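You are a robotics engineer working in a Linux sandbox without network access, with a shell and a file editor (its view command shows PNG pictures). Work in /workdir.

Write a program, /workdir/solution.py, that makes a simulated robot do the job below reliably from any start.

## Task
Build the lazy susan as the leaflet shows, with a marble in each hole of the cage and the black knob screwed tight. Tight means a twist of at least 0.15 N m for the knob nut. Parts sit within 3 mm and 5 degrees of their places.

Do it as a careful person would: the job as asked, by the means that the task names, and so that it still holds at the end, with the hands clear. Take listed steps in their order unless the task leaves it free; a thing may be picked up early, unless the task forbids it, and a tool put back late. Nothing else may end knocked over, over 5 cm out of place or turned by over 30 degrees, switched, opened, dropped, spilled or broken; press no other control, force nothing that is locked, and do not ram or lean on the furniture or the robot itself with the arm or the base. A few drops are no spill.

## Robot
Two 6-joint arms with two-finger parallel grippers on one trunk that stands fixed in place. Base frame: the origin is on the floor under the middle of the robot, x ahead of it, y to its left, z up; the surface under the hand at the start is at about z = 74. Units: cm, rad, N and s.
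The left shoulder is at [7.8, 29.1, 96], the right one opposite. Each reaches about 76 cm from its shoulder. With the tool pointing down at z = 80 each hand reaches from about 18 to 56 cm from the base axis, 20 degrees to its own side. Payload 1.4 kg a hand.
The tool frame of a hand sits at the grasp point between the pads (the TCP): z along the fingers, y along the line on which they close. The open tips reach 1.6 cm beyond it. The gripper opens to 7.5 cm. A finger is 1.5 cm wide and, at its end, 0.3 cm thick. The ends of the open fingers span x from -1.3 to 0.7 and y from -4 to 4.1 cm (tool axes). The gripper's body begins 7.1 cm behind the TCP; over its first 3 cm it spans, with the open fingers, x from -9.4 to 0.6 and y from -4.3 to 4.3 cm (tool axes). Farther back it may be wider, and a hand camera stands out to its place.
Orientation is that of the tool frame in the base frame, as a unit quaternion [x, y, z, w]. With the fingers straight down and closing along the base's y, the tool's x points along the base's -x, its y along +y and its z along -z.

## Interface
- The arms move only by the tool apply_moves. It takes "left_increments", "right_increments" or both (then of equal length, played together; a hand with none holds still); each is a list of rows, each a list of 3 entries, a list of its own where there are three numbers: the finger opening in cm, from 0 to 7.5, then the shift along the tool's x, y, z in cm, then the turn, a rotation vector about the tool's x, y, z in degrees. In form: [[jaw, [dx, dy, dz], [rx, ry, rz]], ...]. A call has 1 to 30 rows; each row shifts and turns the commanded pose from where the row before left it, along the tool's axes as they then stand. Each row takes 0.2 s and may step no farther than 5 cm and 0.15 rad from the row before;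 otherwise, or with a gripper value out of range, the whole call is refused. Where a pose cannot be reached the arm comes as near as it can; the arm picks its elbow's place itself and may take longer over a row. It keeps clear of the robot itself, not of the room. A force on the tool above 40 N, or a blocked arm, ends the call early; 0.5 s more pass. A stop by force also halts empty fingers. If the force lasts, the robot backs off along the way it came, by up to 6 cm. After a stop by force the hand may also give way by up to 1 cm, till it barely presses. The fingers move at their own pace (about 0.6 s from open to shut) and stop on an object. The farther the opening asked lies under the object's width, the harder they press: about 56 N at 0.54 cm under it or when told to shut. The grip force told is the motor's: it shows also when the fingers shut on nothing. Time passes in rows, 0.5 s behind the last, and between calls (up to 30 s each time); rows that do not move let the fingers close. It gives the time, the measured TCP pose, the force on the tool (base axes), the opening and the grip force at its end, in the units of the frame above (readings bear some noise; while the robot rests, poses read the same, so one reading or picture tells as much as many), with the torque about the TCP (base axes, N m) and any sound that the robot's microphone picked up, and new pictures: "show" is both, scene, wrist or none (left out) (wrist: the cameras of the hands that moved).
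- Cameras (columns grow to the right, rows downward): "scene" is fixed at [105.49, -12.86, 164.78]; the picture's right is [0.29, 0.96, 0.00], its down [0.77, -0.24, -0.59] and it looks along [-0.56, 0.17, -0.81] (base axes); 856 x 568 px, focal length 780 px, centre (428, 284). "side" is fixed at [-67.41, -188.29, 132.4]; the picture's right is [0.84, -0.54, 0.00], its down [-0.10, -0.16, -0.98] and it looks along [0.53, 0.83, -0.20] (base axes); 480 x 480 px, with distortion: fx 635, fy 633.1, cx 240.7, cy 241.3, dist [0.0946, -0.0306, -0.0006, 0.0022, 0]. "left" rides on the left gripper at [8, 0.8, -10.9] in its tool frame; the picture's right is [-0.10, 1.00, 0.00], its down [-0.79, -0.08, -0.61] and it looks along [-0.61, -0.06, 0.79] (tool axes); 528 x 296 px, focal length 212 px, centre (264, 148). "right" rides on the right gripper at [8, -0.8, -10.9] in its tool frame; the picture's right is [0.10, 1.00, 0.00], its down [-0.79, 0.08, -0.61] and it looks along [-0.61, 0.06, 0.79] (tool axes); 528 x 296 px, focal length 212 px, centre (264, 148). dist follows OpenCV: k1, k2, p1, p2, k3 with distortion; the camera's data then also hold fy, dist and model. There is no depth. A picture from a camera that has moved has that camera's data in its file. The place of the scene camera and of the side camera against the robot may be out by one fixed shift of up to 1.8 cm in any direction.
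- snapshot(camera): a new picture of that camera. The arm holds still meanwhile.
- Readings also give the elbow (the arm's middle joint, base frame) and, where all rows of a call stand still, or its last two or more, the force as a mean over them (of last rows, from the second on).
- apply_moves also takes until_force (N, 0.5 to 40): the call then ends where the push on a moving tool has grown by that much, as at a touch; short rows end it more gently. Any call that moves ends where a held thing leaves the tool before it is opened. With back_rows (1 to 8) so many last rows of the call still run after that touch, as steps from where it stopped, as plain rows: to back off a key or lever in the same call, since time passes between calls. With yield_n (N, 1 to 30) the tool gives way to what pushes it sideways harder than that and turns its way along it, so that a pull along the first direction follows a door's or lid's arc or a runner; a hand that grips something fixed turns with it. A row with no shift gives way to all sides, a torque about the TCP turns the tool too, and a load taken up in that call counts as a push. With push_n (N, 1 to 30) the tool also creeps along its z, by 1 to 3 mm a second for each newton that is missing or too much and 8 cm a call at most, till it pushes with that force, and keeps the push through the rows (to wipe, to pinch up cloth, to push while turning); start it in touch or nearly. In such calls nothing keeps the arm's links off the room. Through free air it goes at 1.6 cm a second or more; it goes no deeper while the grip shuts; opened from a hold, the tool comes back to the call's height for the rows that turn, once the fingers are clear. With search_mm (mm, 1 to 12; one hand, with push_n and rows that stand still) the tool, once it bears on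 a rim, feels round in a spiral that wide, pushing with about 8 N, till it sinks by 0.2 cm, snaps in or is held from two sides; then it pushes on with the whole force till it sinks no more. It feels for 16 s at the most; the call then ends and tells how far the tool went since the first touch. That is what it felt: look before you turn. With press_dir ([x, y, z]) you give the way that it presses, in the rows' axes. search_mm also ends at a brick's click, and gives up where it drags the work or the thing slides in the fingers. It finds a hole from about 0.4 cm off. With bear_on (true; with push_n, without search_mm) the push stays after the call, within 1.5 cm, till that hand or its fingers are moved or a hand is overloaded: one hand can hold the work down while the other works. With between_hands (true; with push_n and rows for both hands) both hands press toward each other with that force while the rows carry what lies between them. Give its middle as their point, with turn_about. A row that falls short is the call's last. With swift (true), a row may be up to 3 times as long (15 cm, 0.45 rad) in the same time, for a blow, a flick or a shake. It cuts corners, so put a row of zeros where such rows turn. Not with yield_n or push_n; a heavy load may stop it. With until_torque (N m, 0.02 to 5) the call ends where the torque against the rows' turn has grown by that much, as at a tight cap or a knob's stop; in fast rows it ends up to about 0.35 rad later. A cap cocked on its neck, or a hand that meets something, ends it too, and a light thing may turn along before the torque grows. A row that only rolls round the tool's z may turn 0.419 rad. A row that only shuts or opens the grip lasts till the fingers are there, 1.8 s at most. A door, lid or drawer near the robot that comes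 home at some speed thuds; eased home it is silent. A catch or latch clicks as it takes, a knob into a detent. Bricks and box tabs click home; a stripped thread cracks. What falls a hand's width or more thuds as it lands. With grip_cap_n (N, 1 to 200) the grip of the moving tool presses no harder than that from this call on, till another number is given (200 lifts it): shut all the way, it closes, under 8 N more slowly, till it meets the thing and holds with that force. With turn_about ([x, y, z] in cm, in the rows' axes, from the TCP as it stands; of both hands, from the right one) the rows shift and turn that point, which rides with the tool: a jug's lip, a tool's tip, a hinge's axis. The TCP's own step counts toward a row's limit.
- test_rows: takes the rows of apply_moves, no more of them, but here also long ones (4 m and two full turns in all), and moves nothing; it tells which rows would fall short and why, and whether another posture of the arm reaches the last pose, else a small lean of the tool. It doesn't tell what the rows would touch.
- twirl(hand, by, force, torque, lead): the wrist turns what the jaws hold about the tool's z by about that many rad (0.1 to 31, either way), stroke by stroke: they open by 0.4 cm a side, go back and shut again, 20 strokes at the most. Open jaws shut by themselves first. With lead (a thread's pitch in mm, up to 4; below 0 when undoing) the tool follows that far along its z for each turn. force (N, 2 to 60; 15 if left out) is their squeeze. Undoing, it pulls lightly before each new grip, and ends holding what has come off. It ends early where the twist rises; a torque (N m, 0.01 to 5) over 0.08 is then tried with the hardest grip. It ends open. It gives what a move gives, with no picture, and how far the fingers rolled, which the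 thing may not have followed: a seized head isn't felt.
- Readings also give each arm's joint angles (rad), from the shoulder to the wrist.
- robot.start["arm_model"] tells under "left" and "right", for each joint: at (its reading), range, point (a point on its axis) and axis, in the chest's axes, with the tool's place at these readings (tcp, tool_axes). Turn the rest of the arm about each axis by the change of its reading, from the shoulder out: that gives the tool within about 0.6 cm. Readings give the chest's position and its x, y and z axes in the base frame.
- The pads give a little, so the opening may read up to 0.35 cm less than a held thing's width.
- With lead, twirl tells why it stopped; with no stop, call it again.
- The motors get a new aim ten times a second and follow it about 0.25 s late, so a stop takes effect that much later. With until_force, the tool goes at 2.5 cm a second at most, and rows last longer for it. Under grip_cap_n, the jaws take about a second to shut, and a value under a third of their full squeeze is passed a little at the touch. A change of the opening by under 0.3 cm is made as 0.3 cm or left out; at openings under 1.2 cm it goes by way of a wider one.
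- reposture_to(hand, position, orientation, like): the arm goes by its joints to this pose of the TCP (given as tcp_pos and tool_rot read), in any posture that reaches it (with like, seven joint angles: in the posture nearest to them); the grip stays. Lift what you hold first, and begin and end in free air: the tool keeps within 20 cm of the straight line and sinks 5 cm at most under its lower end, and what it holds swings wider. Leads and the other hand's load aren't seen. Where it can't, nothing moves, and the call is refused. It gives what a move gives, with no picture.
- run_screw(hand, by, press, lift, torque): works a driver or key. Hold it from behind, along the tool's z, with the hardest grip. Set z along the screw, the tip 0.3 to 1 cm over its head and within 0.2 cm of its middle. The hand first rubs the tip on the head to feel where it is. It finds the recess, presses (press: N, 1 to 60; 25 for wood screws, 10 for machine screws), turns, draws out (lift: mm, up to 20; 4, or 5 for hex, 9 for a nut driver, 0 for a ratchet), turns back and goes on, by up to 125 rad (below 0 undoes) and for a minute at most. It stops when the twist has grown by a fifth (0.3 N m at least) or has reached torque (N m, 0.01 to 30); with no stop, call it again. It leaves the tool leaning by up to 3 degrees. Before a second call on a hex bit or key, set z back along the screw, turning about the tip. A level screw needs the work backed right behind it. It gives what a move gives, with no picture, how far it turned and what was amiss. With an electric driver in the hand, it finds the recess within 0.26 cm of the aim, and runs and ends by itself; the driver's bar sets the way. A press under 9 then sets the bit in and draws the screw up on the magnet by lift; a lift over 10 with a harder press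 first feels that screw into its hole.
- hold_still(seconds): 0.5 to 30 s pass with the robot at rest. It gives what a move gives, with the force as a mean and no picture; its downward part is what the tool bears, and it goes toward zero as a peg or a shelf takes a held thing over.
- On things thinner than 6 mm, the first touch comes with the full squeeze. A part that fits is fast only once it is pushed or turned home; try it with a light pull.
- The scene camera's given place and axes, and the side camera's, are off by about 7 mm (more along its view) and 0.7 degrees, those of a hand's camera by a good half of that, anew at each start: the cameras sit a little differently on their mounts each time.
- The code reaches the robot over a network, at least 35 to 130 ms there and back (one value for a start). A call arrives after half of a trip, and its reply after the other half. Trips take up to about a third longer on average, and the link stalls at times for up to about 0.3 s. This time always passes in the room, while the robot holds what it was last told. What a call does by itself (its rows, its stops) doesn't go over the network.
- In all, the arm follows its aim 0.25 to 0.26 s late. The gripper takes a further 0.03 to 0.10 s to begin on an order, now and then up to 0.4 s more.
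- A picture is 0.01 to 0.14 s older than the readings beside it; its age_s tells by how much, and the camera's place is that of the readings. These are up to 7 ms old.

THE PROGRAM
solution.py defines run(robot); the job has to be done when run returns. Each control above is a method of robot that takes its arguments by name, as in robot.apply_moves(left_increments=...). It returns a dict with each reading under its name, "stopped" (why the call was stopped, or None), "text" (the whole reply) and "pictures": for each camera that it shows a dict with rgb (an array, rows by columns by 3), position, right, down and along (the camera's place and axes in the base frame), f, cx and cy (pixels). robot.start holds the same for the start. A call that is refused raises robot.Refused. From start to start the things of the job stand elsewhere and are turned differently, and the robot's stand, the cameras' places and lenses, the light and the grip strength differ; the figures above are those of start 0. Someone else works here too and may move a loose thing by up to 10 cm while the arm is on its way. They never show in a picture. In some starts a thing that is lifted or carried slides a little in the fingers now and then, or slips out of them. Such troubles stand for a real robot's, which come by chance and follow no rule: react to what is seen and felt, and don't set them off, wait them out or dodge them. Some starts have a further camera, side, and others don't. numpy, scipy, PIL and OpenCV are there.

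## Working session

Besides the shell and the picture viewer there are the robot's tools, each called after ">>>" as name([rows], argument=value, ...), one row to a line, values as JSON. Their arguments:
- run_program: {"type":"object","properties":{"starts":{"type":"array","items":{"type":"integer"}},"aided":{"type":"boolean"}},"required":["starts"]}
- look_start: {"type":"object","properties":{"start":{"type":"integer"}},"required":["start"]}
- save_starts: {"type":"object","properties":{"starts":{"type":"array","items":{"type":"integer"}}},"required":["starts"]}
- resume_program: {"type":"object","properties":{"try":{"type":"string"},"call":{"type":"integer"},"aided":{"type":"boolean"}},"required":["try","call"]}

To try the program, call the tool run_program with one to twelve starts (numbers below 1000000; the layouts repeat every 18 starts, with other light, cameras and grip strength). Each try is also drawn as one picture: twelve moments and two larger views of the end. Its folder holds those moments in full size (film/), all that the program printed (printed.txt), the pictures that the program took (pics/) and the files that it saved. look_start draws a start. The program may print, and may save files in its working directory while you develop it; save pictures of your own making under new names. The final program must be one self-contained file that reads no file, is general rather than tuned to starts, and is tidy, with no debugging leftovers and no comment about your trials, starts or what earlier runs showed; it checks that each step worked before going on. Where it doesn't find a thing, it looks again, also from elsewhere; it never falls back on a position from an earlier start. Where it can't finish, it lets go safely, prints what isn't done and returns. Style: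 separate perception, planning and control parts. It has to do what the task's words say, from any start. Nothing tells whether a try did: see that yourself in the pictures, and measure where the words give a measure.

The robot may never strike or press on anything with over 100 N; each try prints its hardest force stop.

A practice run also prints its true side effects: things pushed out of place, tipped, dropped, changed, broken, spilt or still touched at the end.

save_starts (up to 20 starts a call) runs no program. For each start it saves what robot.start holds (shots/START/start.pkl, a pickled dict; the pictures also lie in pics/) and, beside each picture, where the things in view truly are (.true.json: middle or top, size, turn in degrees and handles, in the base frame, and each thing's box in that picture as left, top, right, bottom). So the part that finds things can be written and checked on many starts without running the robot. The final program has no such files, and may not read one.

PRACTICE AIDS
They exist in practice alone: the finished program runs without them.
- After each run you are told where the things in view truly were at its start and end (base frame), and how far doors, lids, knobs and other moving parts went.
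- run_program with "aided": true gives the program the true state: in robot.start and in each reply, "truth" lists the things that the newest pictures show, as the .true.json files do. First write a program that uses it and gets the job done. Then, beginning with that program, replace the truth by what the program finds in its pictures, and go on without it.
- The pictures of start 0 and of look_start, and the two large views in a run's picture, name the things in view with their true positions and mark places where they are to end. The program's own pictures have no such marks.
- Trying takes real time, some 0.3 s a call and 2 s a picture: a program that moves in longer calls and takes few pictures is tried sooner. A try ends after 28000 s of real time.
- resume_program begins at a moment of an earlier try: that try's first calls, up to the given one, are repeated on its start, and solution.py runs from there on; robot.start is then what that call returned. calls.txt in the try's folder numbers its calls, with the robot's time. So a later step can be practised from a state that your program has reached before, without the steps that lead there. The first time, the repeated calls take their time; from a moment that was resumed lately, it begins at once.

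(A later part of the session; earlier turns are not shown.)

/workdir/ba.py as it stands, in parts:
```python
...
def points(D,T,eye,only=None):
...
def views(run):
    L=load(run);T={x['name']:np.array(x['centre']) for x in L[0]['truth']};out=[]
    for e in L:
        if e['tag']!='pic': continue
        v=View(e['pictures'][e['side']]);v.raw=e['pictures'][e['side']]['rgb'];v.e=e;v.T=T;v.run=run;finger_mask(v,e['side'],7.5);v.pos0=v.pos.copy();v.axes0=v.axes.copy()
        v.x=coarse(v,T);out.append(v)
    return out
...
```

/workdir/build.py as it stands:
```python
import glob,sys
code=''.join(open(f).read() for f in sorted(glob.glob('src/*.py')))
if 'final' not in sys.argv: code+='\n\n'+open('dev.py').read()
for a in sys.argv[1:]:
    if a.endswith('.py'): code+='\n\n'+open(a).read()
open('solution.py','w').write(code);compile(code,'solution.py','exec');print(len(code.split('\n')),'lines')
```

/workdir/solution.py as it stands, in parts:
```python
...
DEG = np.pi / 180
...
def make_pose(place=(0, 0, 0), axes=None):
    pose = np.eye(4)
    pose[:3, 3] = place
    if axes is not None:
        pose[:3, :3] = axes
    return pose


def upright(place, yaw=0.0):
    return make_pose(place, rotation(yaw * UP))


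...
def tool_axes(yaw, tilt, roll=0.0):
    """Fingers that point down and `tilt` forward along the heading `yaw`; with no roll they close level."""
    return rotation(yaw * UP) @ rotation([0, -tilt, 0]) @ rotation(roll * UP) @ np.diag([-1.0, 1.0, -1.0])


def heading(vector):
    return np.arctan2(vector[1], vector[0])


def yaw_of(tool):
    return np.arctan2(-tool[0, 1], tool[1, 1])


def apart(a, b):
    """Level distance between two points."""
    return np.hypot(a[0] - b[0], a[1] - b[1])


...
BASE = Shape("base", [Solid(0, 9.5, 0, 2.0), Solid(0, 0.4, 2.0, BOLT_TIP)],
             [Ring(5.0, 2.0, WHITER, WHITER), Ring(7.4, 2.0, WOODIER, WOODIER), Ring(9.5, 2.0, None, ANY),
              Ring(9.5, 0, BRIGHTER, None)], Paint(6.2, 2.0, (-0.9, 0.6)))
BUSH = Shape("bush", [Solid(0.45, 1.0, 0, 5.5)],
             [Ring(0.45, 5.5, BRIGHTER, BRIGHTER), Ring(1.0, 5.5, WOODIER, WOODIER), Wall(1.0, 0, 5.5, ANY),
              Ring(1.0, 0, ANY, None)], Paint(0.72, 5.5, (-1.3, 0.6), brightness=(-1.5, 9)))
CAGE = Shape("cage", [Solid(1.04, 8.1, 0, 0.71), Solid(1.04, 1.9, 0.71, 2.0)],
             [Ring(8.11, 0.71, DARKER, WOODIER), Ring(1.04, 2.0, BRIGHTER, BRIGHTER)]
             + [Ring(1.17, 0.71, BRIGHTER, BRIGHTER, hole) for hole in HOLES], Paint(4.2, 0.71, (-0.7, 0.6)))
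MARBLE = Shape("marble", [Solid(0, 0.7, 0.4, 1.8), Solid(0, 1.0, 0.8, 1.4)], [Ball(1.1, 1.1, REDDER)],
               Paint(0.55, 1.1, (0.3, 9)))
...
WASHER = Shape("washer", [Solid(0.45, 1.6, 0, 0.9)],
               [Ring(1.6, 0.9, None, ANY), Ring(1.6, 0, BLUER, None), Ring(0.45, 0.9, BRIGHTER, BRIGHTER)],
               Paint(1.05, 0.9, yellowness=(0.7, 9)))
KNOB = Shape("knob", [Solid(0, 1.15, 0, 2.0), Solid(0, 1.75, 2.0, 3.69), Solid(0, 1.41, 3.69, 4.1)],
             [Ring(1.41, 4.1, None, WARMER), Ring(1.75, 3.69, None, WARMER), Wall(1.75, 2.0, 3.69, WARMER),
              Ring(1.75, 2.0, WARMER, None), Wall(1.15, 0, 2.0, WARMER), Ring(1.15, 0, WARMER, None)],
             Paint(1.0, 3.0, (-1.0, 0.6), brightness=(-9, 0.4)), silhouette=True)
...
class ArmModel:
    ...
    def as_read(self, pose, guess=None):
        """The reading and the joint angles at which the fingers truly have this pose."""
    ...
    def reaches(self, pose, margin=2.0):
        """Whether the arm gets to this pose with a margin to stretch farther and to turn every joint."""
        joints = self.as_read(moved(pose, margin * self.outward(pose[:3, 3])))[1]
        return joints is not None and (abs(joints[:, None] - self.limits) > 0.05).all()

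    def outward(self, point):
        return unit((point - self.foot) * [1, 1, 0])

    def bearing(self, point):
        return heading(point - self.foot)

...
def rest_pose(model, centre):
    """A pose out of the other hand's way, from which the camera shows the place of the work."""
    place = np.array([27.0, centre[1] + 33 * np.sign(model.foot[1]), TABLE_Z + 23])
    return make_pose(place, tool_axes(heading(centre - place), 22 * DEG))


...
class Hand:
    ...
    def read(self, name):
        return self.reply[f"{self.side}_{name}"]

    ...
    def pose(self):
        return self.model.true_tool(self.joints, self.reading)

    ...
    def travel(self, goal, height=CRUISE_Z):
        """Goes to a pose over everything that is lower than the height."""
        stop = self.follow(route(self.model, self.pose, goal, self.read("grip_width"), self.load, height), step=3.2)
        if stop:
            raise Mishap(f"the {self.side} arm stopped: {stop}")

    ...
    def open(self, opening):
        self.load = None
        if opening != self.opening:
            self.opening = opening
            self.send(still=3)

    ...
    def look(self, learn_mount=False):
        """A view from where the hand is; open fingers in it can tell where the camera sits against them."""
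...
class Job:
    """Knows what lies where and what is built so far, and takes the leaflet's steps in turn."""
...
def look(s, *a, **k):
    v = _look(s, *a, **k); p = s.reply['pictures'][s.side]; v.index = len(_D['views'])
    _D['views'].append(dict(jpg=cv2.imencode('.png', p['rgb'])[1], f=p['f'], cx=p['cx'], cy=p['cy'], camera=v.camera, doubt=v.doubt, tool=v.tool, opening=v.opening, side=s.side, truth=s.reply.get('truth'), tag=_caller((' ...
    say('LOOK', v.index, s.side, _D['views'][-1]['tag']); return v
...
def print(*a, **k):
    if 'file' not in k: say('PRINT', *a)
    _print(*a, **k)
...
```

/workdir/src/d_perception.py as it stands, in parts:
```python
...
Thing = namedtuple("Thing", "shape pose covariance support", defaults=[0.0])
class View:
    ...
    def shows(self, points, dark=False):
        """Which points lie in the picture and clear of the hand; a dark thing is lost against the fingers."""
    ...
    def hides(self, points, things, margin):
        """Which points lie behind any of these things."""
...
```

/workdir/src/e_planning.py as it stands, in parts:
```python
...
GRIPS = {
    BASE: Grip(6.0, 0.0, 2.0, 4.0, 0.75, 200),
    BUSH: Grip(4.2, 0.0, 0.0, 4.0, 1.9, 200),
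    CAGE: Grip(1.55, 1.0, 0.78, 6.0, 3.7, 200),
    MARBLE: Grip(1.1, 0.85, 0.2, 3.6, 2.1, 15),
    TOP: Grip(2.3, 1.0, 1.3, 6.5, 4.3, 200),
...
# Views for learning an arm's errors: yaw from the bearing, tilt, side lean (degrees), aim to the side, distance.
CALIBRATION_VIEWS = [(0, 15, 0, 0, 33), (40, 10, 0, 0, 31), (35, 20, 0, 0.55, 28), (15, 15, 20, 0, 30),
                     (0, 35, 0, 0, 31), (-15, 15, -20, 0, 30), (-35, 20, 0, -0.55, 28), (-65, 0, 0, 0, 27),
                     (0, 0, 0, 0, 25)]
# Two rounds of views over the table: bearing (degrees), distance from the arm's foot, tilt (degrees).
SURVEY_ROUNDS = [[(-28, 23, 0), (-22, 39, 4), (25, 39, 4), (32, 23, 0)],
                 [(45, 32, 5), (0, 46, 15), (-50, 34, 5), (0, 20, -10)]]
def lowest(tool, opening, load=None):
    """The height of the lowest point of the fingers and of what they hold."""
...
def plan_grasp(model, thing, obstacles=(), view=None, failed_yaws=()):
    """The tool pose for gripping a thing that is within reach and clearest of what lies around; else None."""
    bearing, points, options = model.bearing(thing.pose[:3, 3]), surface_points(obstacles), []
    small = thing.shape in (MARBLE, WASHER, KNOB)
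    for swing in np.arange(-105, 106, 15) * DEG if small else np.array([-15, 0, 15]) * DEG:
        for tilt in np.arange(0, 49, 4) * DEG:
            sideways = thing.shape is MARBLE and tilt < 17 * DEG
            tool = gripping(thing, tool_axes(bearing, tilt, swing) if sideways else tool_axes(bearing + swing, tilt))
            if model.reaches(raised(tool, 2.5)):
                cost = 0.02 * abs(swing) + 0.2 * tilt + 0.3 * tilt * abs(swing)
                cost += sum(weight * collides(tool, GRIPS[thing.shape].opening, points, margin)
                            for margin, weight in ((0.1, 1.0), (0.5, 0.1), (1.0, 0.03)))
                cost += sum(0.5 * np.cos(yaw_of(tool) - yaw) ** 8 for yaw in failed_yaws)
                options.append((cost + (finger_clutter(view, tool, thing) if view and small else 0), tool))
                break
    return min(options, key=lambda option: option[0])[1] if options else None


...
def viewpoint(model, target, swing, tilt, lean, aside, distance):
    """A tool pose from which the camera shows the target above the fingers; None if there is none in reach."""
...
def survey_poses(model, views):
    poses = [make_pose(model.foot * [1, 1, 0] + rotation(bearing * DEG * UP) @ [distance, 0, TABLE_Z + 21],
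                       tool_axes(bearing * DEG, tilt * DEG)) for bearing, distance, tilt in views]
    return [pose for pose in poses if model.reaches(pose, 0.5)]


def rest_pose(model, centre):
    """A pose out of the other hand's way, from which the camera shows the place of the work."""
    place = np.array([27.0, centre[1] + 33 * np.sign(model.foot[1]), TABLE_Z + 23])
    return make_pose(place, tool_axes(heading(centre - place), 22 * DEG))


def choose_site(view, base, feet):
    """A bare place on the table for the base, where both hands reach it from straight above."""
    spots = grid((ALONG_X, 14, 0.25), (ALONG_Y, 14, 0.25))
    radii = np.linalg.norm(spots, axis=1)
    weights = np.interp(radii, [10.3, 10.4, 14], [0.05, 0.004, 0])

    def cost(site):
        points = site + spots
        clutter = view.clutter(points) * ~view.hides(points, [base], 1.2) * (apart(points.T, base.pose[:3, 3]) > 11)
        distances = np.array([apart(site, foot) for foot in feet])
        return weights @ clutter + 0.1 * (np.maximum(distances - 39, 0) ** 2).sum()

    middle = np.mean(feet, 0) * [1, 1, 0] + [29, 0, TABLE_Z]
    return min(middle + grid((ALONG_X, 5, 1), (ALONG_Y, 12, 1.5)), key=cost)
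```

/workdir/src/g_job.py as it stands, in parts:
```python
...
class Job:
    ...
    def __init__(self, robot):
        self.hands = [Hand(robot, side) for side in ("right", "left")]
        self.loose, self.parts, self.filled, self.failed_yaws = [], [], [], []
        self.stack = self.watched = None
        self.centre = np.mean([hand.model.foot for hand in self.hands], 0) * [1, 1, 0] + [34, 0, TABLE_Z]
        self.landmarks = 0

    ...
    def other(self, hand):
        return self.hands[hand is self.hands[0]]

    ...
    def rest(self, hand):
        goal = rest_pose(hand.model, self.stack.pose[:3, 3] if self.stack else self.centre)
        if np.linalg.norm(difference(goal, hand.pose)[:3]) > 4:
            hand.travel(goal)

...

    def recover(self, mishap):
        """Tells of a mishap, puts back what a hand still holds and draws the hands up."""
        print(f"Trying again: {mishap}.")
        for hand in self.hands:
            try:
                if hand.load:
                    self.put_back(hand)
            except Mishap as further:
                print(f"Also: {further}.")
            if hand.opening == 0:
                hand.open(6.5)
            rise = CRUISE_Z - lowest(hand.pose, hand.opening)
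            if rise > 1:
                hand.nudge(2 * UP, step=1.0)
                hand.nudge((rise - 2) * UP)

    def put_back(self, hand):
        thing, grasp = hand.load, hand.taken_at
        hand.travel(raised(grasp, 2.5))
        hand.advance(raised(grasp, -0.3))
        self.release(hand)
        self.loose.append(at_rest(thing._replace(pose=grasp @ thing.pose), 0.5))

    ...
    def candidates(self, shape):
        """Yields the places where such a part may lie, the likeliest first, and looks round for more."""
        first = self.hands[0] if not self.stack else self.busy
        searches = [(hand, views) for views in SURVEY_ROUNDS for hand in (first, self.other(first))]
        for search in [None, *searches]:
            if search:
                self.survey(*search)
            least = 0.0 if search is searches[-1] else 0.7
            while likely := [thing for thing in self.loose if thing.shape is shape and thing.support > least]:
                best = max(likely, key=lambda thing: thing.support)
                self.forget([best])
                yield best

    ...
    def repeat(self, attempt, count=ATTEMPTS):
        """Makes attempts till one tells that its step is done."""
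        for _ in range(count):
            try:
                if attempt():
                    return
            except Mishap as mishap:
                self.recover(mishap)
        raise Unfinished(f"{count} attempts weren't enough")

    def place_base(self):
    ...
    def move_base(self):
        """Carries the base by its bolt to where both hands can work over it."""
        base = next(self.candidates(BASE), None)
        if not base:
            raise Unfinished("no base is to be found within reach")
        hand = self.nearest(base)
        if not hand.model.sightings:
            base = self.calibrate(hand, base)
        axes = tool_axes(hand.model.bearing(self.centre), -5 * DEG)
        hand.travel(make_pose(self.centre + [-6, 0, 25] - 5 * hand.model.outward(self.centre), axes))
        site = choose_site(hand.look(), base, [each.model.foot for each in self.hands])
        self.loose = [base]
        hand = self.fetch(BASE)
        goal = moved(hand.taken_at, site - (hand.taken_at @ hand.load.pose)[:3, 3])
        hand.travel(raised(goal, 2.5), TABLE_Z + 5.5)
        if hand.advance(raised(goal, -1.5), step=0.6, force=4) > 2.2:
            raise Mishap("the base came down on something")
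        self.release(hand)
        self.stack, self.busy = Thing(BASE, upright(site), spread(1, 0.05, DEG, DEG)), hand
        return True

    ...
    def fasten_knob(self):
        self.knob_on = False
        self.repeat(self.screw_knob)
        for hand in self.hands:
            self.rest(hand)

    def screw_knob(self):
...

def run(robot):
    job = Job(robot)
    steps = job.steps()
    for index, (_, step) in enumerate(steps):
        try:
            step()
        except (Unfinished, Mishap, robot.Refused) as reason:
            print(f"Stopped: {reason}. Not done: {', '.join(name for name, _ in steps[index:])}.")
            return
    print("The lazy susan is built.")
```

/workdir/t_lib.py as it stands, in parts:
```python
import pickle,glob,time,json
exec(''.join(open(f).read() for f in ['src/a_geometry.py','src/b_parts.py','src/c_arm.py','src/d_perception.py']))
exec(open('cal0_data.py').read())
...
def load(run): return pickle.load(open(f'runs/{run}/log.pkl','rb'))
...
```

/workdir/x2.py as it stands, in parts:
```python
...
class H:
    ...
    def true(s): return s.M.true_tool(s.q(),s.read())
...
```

View /workdir/start0/pics/000_scene.png

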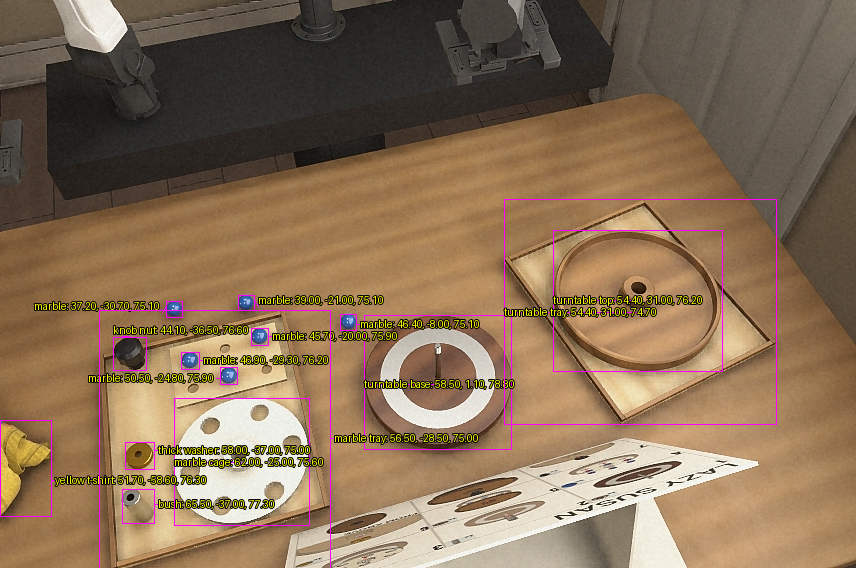

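```bash
cd /workdir && cat > t7.py <<'EOF'
import pickle,time
exec(open('solution.py').read().split('# ---- development hooks')[0])
np.set_printoptions(precision=2,suppress=True,linewidth=200)
class R: start=pickle.load(open('shots/0/start.pkl','rb'))
J=Job(R)
for h in J.hands:
    M=h.model;print(h.side,M.foot,M.limits.T)
    s=np.sign(M.foot[1])
    for c in ([40,0,74],[35,-12,74],[35,12,74]):
        p=rest_pose(M,np.array(c,float));print(c,p[:3,3],yaw_of(p)/DEG,M.as_read(p)[1])
    # reach map for height
    for tilt in (-10,-5,0,5,10,20):
        print(tilt,[ (z,[r for r in range(14,60,1) if M.reaches(make_pose(M.foot*[1,1,0]+[r,0,z],tool_axes(0,tilt*DEG)),.5)][::1000][:1], max([r for r in range(14,70,1) if M.reaches(make_pose(M.foot*[1,1,0]+[r,0,z],tool_axes(0,tilt*DEG)),.5)],default=0)) for z in (86,92,96,100,104)])
    break
EOF
python build.py >/dev/null && python t7.py; python - <<'EOF'
import json,glob
for s in range(18):
    T=json.load(open(f'/workdir/shots/{s}/pics/000_scene.true.json')) if glob.glob(f'/workdir/shots/{s}/pics/000_scene.true.json') else None
    if s==0: print(str(T)[:600])
EOF
```

```text
right [  6.   -29.99  91.93] [[-2.58 -1.54  0.03 -1.54  0.03 -2.06]
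 [ 3.02  2.06  3.05  1.54  3.11  2.06]]
[40, 0, 74] [ 27. -33.  97.] 68.49856567595211 [-0.24 -0.26  2.07  1.27  1.19 -1.43]
[35, -12, 74] [ 27. -45.  97.] 76.37300514010846 None
[35, 12, 74] [ 27. -21.  97.] 76.37300514010846 [ 0.32 -0.27  2.09  1.11  1.25 -0.97]
-10 [(86, [14], 40), (92, [14], 36), (96, [14], 30), (100, [], 0), (104, [], 0)]
-5 [(86, [14], 43), (92, [14], 39), (96, [14], 35), (100, [15], 25), (104, [], 0)]
0 [(86, [14], 46), (92, [14], 42), (96, [14], 39), (100, [14], 32), (104, [], 0)]
5 [(86, [14], 48), (92, [14], 45), (96, [14], 42), (100, [14], 37), (104, [21], 26)]
10 [(86, [14], 50), (92, [14], 48), (96, [14], 46), (100, [14], 42), (104, [15], 35)]
20 [(86, [14], 55), (92, [14], 53), (96, [14], 51), (100, [14], 48), (104, [14], 45)]
{'time_s': 0.0, 'things': [{'name': 'turntable base', 'centre': [58.5, 1.1, 78.8], 'size': [19.0, 19.0, 9.6], 'yaw': 116.0, 'tilt': 0, 'foot_top_z': [74.0, 83.6], 'box': [364, 315, 511, 449]}, {'name': 'bush', 'centre': [65.5, -37.0, 77.3], 'size': [2.0, 2.0, 5.5], 'yaw': -90.0, 'tilt': 0, 'foot_top_z': [74.6, 80.1], 'box': [122, 489, 154, 523]}, {'name': 'marble cage', 'centre': [62.0, -25.0, 75.6], 'size': [16.2, 16.2, 2.0], 'yaw': -90.0, 'tilt': 0, 'foot_top_z': [74.6, 76.6], 'box': [174, 398, 309, 525]}, {'name': 'marble', 'centre': [39.0, -21.0, 75.1], 'size': [2.2, 2.2, 2.2], 'yaw': -37.
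```

```bash
cd /workdir && python - <<'EOF'
import re
def sub(f,a,b,n=1):
    s=open(f).read(); assert s.count(a)>=1,(f,a); open(f,'w').write(s.replace(a,b) if n==0 else s.replace(a,b,n))
E='src/e_planning.py';G='src/g_job.py';D='src/d_perception.py'
sub(E,"(35, 20, 0, 0.55, 28)","(35, 20, 0, -0.55, 28)")
sub(E,"(-35, 20, 0, -0.55, 28)","(-35, 20, 0, 0.55, 28)")
sub(E,"cost = 0.02 * abs(swing) + 0.2 * tilt + 0.3 * tilt * abs(swing)","cost = 0.06 * abs(swing) + 0.15 * tilt + 0.2 * tilt * abs(swing)")
sub(E,"""    return make_pose(place, tool_axes(heading(centre - place), 22 * DEG))
""","""    yaw = model.bearing(place) + np.clip(heading(centre - place) - model.bearing(place), -70 * DEG, 70 * DEG)
    return make_pose(place, tool_axes(yaw, 22 * DEG))
""")
sub(E,"def choose_site(view, base, feet):","def choose_site(views, base, feet):")
sub(E,"""        clutter = view.clutter(points) * ~view.hides(points, [base], 1.2) * (apart(points.T, base.pose[:3, 3]) > 11)
        distances = np.array([apart(site, foot) for foot in feet])
        return weights @ clutter + 0.1 * (np.maximum(distances - 39, 0) ** 2).sum()
""","""        shown = np.array([view.shows(points, dark=True) & ~view.hides(points, [base], 1.2) for view in views])
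        clutter = (0.01 + (shown * [view.clutter(points) for view in views]).sum(0)) / (0.1 + shown.sum(0))
        clutter *= apart(points.T, base.pose[:3, 3]) > 11
        distances = np.array([apart(site, foot) for foot in feet])
        return weights @ clutter + 0.1 * (np.maximum(distances - 39, 0) ** 2).sum()
""")
sub(G,"""        axes = tool_axes(hand.model.bearing(self.centre), -5 * DEG)
        hand.travel(make_pose(self.centre + [-6, 0, 25] - 5 * hand.model.outward(self.centre), axes))
        site = choose_site(hand.look(), base, [each.model.foot for each in self.hands])
""","""        views = []
        for offset in SITE_VIEWS:
            hand.travel(viewpoint(hand.model, self.centre + offset, 0, 12, 0, 0, 35))
            views.append(hand.look())
        site = choose_site(views, base, [each.model.foot for each in self.hands])
""")
sub(E,"# Two rounds of views","# Where to look for a bare place, from the middle of the table's near part.\nSITE_VIEWS = [(0, -12, 0), (0, 12, 0), (-8, 0, 0)]\n# Two rounds of views")
sub(G,"""        self.stack = self.watched = None
""","""        self.stack = self.watched = None
        self.busy, self.knob_on = self.hands[0], False
""")
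sub(G,"""        self.knob_on = False
        self.repeat(self.screw_knob)
        for hand in self.hands:
            self.rest(hand)
""","""        self.repeat(self.screw_knob)
        self.parts.append(KNOB)
""")
sub(G,"""        first = self.hands[0] if not self.stack else self.busy
        searches = [(hand, views) for views in SURVEY_ROUNDS for hand in (first, self.other(first))]
""","""        searches = [(hand, views) for views in SURVEY_ROUNDS for hand in (self.busy, self.other(self.busy))]
""")
sub(G,"""    def recover(self, mishap):
        \"\"\"Tells of a mishap, puts back what a hand still holds and draws the hands up.\"\"\"
        print(f"Trying again: {mishap}.")
""","""    def let_go(self):
        \"\"\"Puts back what a hand still holds and draws the hands up.\"\"\"
""")
sub(G,"""            except Mishap as mishap:
                self.recover(mishap)
""","""            except Mishap as mishap:
                print(f"Trying again: {mishap}.")
                self.let_go()
""")
sub(G,"""    def put_back(self, hand):""","""    def withdraw(self):
        self.let_go()
        for hand in self.hands:
            try:
                self.rest(hand)
            except Mishap as mishap:
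                print(f"Also: {mishap}.")

    def put_back(self, hand):""")
s=open(G).read();s=s[:s.index("def run(robot):")]+'''def run(robot):
    job = Job(robot)
    steps = job.steps()
    try:
        while steps:
            steps[0][1]()
            steps.pop(0)
        print("The lazy susan is built.")
    except (Unfinished, Mishap, robot.Refused) as reason:
        print(f"Stopped: {reason}. Not done: {', '.join(name for name, _ in steps)}.")
    job.withdraw()
''';open(G,'w').write(s)
EOF
cat > t6.py <<'EOF'
import pickle,time
exec(open('solution.py').read().split('# ---- development hooks')[0])
np.set_printoptions(precision=2,suppress=True,linewidth=200)
class R: start=pickle.load(open('shots/0/start.pkl','rb'))
J=Job(R)
f=lambda ps:[None if p is None else (*p[:3,3].round().astype(int).tolist(),round(np.arccos(-p[2,2])/DEG)) for p in ps]
for h in J.hands:
    M=h.model;print(h.side,M.foot,[len(survey_poses(M,v)) for v in SURVEY_ROUNDS])
    print('rest',[M.reaches(rest_pose(M,np.array(c,float))) for c in ([40,0,74],[35,-12,74],[35,12,74],[30,-22,74],[30,22,74])])
    for tgt in ([35,-2,76],[58,1,76],[47,-17,76]):
        print(tgt,f([viewpoint(M,np.array(tgt,float),*v) for v in CALIBRATION_VIEWS]))
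    print('site',f([viewpoint(M,J.centre+o,0,12,0,0,35) for o in SITE_VIEWS]))
M=J.hands[0].model
for sh,p in ((BASE,[58.5,1,74]),(BUSH,[65.5,-37,74.6]),(BUSH,[65.5,-52,74.6]),(CAGE,[62,-20,74.6]),(WASHER,[58,-52,74.6]),(MARBLE,[53,-45,74.6]),(MARBLE,[27,-25,74]),(KNOB,[51,-50,74.6]),(KNOB,[24,-50,74])):
    t0=time.time();g=plan_grasp(M,Thing(sh,upright(p),None));print(sh.name,p,None if g is None else (g[:3,3],round(yaw_of(g)/DEG),round(np.arccos(-g[2,2])/DEG),round(lowest(g,GRIPS[sh].opening),2)),round(time.time()-t0,2))
EOF
python build.py && python t6.py
```

```text
1645 lines
right [  6.   -29.99  91.93] [4, 4]
rest [np.True_, np.True_, np.True_, np.True_, np.True_]
[35, -2, 76] [(28, -9, 93, 15), (35, -9, 92, 10), None, (26, -6, 90, 25), (26, -12, 88, 35), (31, -11, 90, 25), (30, -17, 87, 26), (32, -1, 90, 0), (34, -4, 88, 0)]
[58, 1, 76] [(47, -6, 93, 21), (53, -15, 93, 28), None, (46, -3, 90, 29), (47, -6, 88, 35), (50, -8, 90, 29), (50, -13, 87, 26), None, (50, -4, 91, 18)]
[47, -17, 76] [(38, -21, 93, 15), (43, -23, 92, 10), None, (38, -17, 90, 25), (34, -22, 88, 35), (39, -23, 90, 25), (36, -29, 87, 26), (45, -15, 90, 0), (45, -18, 88, 0)]
site [(31, -17, 93, 12), (34, 4, 93, 12), (26, -8, 93, 12)]
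left [ 6.   30.01 91.93] [4, 4]
rest [np.True_, np.True_, np.True_, np.True_, np.True_]
[35, -2, 76] [(29, 6, 93, 15), (28, -1, 92, 10), (31, 13, 87, 26), (32, 7, 90, 25), (26, 8, 88, 35), (27, 3, 90, 25), None, (36, 0, 90, 0), (34, 0, 88, 0)]
[58, 1, 76] [(47, 8, 94, 21), (45, -1, 93, 22), (50, 15, 87, 26), (52, 9, 90, 25), (46, 8, 88, 35), (49, 3, 90, 25), None, None, (50, 6, 91, 18)]
[47, -17, 76] [(39, -7, 94, 21), (31, -14, 93, 28), (44, -1, 87, 26), (42, -5, 90, 29), (38, -6, 88, 35), (37, -10, 91, 29), None, None, (39, -7, 92, 24)]
site [(34, -4, 93, 12), (31, 17, 93, 12), (26, 8, 93, 12)]
base [58.5, 1, 74] (array([58.47,  0.98, 79.97]), 31, 36, np.float64(78.42)) 0.16
bush [65.5, -37, 74.6] (array([ 65.46, -37.  ,  78.77]), -7, 32, np.float64(77.19)) 0.16
bush [65.5, -52, 74.6] (array([ 65.47, -51.99,  78.77]), -20, 44, np.float64(77.28)) 0.19
cage [62, -20, 74.6] (array([ 61.55, -20.08,  77.04]), 10, 24, np.float64(75.41)) 0.11
washer [58, -52, 74.6] (array([ 57.48, -51.78,  76.3 ]), -23, 24, np.float64(74.67)) 0.84
marble [53, -45, 74.6] (array([ 52.84, -44.95,  76.53]), -18, 8, np.float64(74.91)) 0.14
marble [27, -25, 74] (array([ 26.95, -25.01,  75.95]), 13, 0, np.float64(74.37)) 0.05
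knob [51, -50, 74.6] (array([ 50.85, -49.93,  78.43]), -24, 8, np.float64(76.8)) 0.15
knob [24, -50, 74] (array([ 23.97, -49.96,  77.78]), -48, 0, np.float64(76.2)) 0.05
```

```bash
cd /workdir && sed -i 's/(35, 20, 0, -0.55, 28)/(30, 15, 0, -0.5, 31)/; s/(-35, 20, 0, 0.55, 28)/(-30, 15, 0, 0.5, 31)/' src/e_planning.py && python build.py && python t6.py | head -6; cat show.sh
```

```text
1645 lines
right [  6.   -29.99  91.93] [4, 4]
rest [np.True_, np.True_, np.True_, np.True_, np.True_]
[35, -2, 76] [(28, -9, 93, 15), (35, -9, 92, 10), (20, -6, 89, 15), (26, -6, 90, 25), (26, -12, 88, 35), (31, -11, 90, 25), (33, -17, 90, 15), (32, -1, 90, 0), (34, -4, 88, 0)]
[58, 1, 76] [(47, -6, 93, 21), (53, -15, 93, 28), (43, 0, 89, 15), (46, -3, 90, 29), (47, -6, 88, 35), (50, -8, 90, 29), (53, -13, 90, 15), None, (50, -4, 91, 18)]
[47, -17, 76] [(38, -21, 93, 15), (43, -23, 92, 10), (32, -14, 89, 15), (38, -17, 90, 25), (34, -22, 88, 35), (39, -23, 90, 25), (39, -29, 90, 15), (45, -15, 90, 0), (45, -18, 88, 0)]
site [(31, -17, 93, 12), (34, 4, 93, 12), (26, -8, 93, 12)]
#!/bin/bash
grep -v '^ s' $(ls -d /workdir/runs/* | tail -1)/say.txt | grep -v '^ t ' | sed 's/ql \[[^]]*\]//' | cut -c1-${1:-260}
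```

>>> run_program(starts=[0], aided=true)

```text
start 0: the program ran to its end; ended at 801 s after 455 calls; force stops 0; side effects: susan marble0 on the floor; susan marble3 on the floor; picture: runs/017_start0/film.png
truly, at the start (base frame, cm): turntable base middle [58.5, 1.1, 78.8], turned 116.0 degrees; bush middle [65.5, -37.0, 77.3], turned -90.0 degrees; marble cage middle [62.0, -25.0, 75.6], turned -90.0 degrees; marble middle [39.0, -21.0, 75.1], turned -37.0 degrees; marble middle [50.5, -24.8, 75.9], turned 180.0 degrees; marble middle [46.9, -29.3, 76.2], turned 177.0 degrees; marble middle [46.4, -8.0, 75.1], turned -118.0 degrees; marble middle [45.7, -20.0, 75.9], turned 170.0 degrees; marble middle [37.2, -30.7, 75.1], turned 83.0 degrees; turntable top middle [54.4, 31.0, 76.2], turned -80.0 degrees; thick washer middle [58.0, -37.0, 75.0], turned -90.0 degrees; knob nut middle [44.1, -36.5, 76.6], turned 71.0 degrees; yellow t-shirt middle [51.7, -58.6, 76.3], its own corners (two of the hem, then the upper outer ends) [[53.7, -67.5, 74.2], [59.6, -60.5, 75.5], [60.5, -53.1, 75.1], [41.6, -62.1, 74.1]], the middle of its top edge [55.0, -47.9, 75.4], 24% lying open; turntable tray middle [54.4, 31.0, 74.7], turned -80.0 degrees; marble tray middle [56.5, -28.5, 75.0], turned -90.0 degrees
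truly, at the end (base frame, cm): turntable base middle [32.7, -0.4, 78.8], turned 116.0 degrees; bush middle [32.7, -0.4, 78.7], turned -38.0 degrees; marble cage middle [32.7, -0.3, 77.0], turned -46.0 degrees; marble middle [-0.1, -54.6, 1.1], turned -128.0 degrees; marble middle [38.9, 1.2, 77.1], turned -132.0 degrees; marble middle [15.2, -53.8, 75.1], turned 94.0 degrees; marble middle [-7.3, -36.3, 1.1], turned 165.0 degrees; marble middle [34.4, 5.6, 77.1], turned 147.0 degrees; marble middle [28.5, 4.1, 77.1], turned 84.0 degrees; turntable top middle [54.4, 31.0, 76.2], turned -80.0 degrees; thick washer middle [58.0, -37.0, 75.0], turned -90.0 degrees; knob nut middle [44.1, -36.5, 76.6], turned 71.0 degrees; turntable tray middle [54.4, 31.0, 74.7], turned -80.0 degrees; marble tray middle [56.5, -28.5, 75.0], turned -90.0 degrees; yellow t-shirt middle [51.7, -58.6, 76.3], its own corners (two of the hem, then the upper outer ends) [[53.7, -67.5, 74.2], [59.6, -60.5, 75.5], [60.5, -53.1, 75.1], [41.6, -62.1, 74.1]], the middle of its top edge [55.0, -47.9, 75.4], 24% lying open
truly, parts that move: brown carton left wall turns from 90 (shut) to 0 (open) degrees: 2 at the start, 2 to 2 on the way, 2 at the end; brown carton back bottom flap turns from 90 (shut) to 0 (open) degrees: 0 at the start, 0 to 0 on the way, 0 at the end; brown carton front bottom flap turns from 90 (shut) to 0 (open) degrees: 0 at the start, 0 to 0 on the way, 0 at the end; brown carton left bottom flap turns from 90 (shut) to 0 (open) degrees: 0 at the start, 0 to 0 on the way, 0 at the end; brown carton right bottom flap turns from 90 (shut) to 0 (open) degrees: -0 at the start, -0 to -0 on the way, -0 at the end; brown carton back wall turns from 90 (shut) to 0 (open) degrees: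 178 at the start, 178 to 178 on the way, 178 at the end
Trying again: the fingers met something beside the marble.
Stopped: no marble is to be found within reach. Not done: a marble in each hole, the top on the marbles, the washer on the bolt, the knob screwed tight.
```

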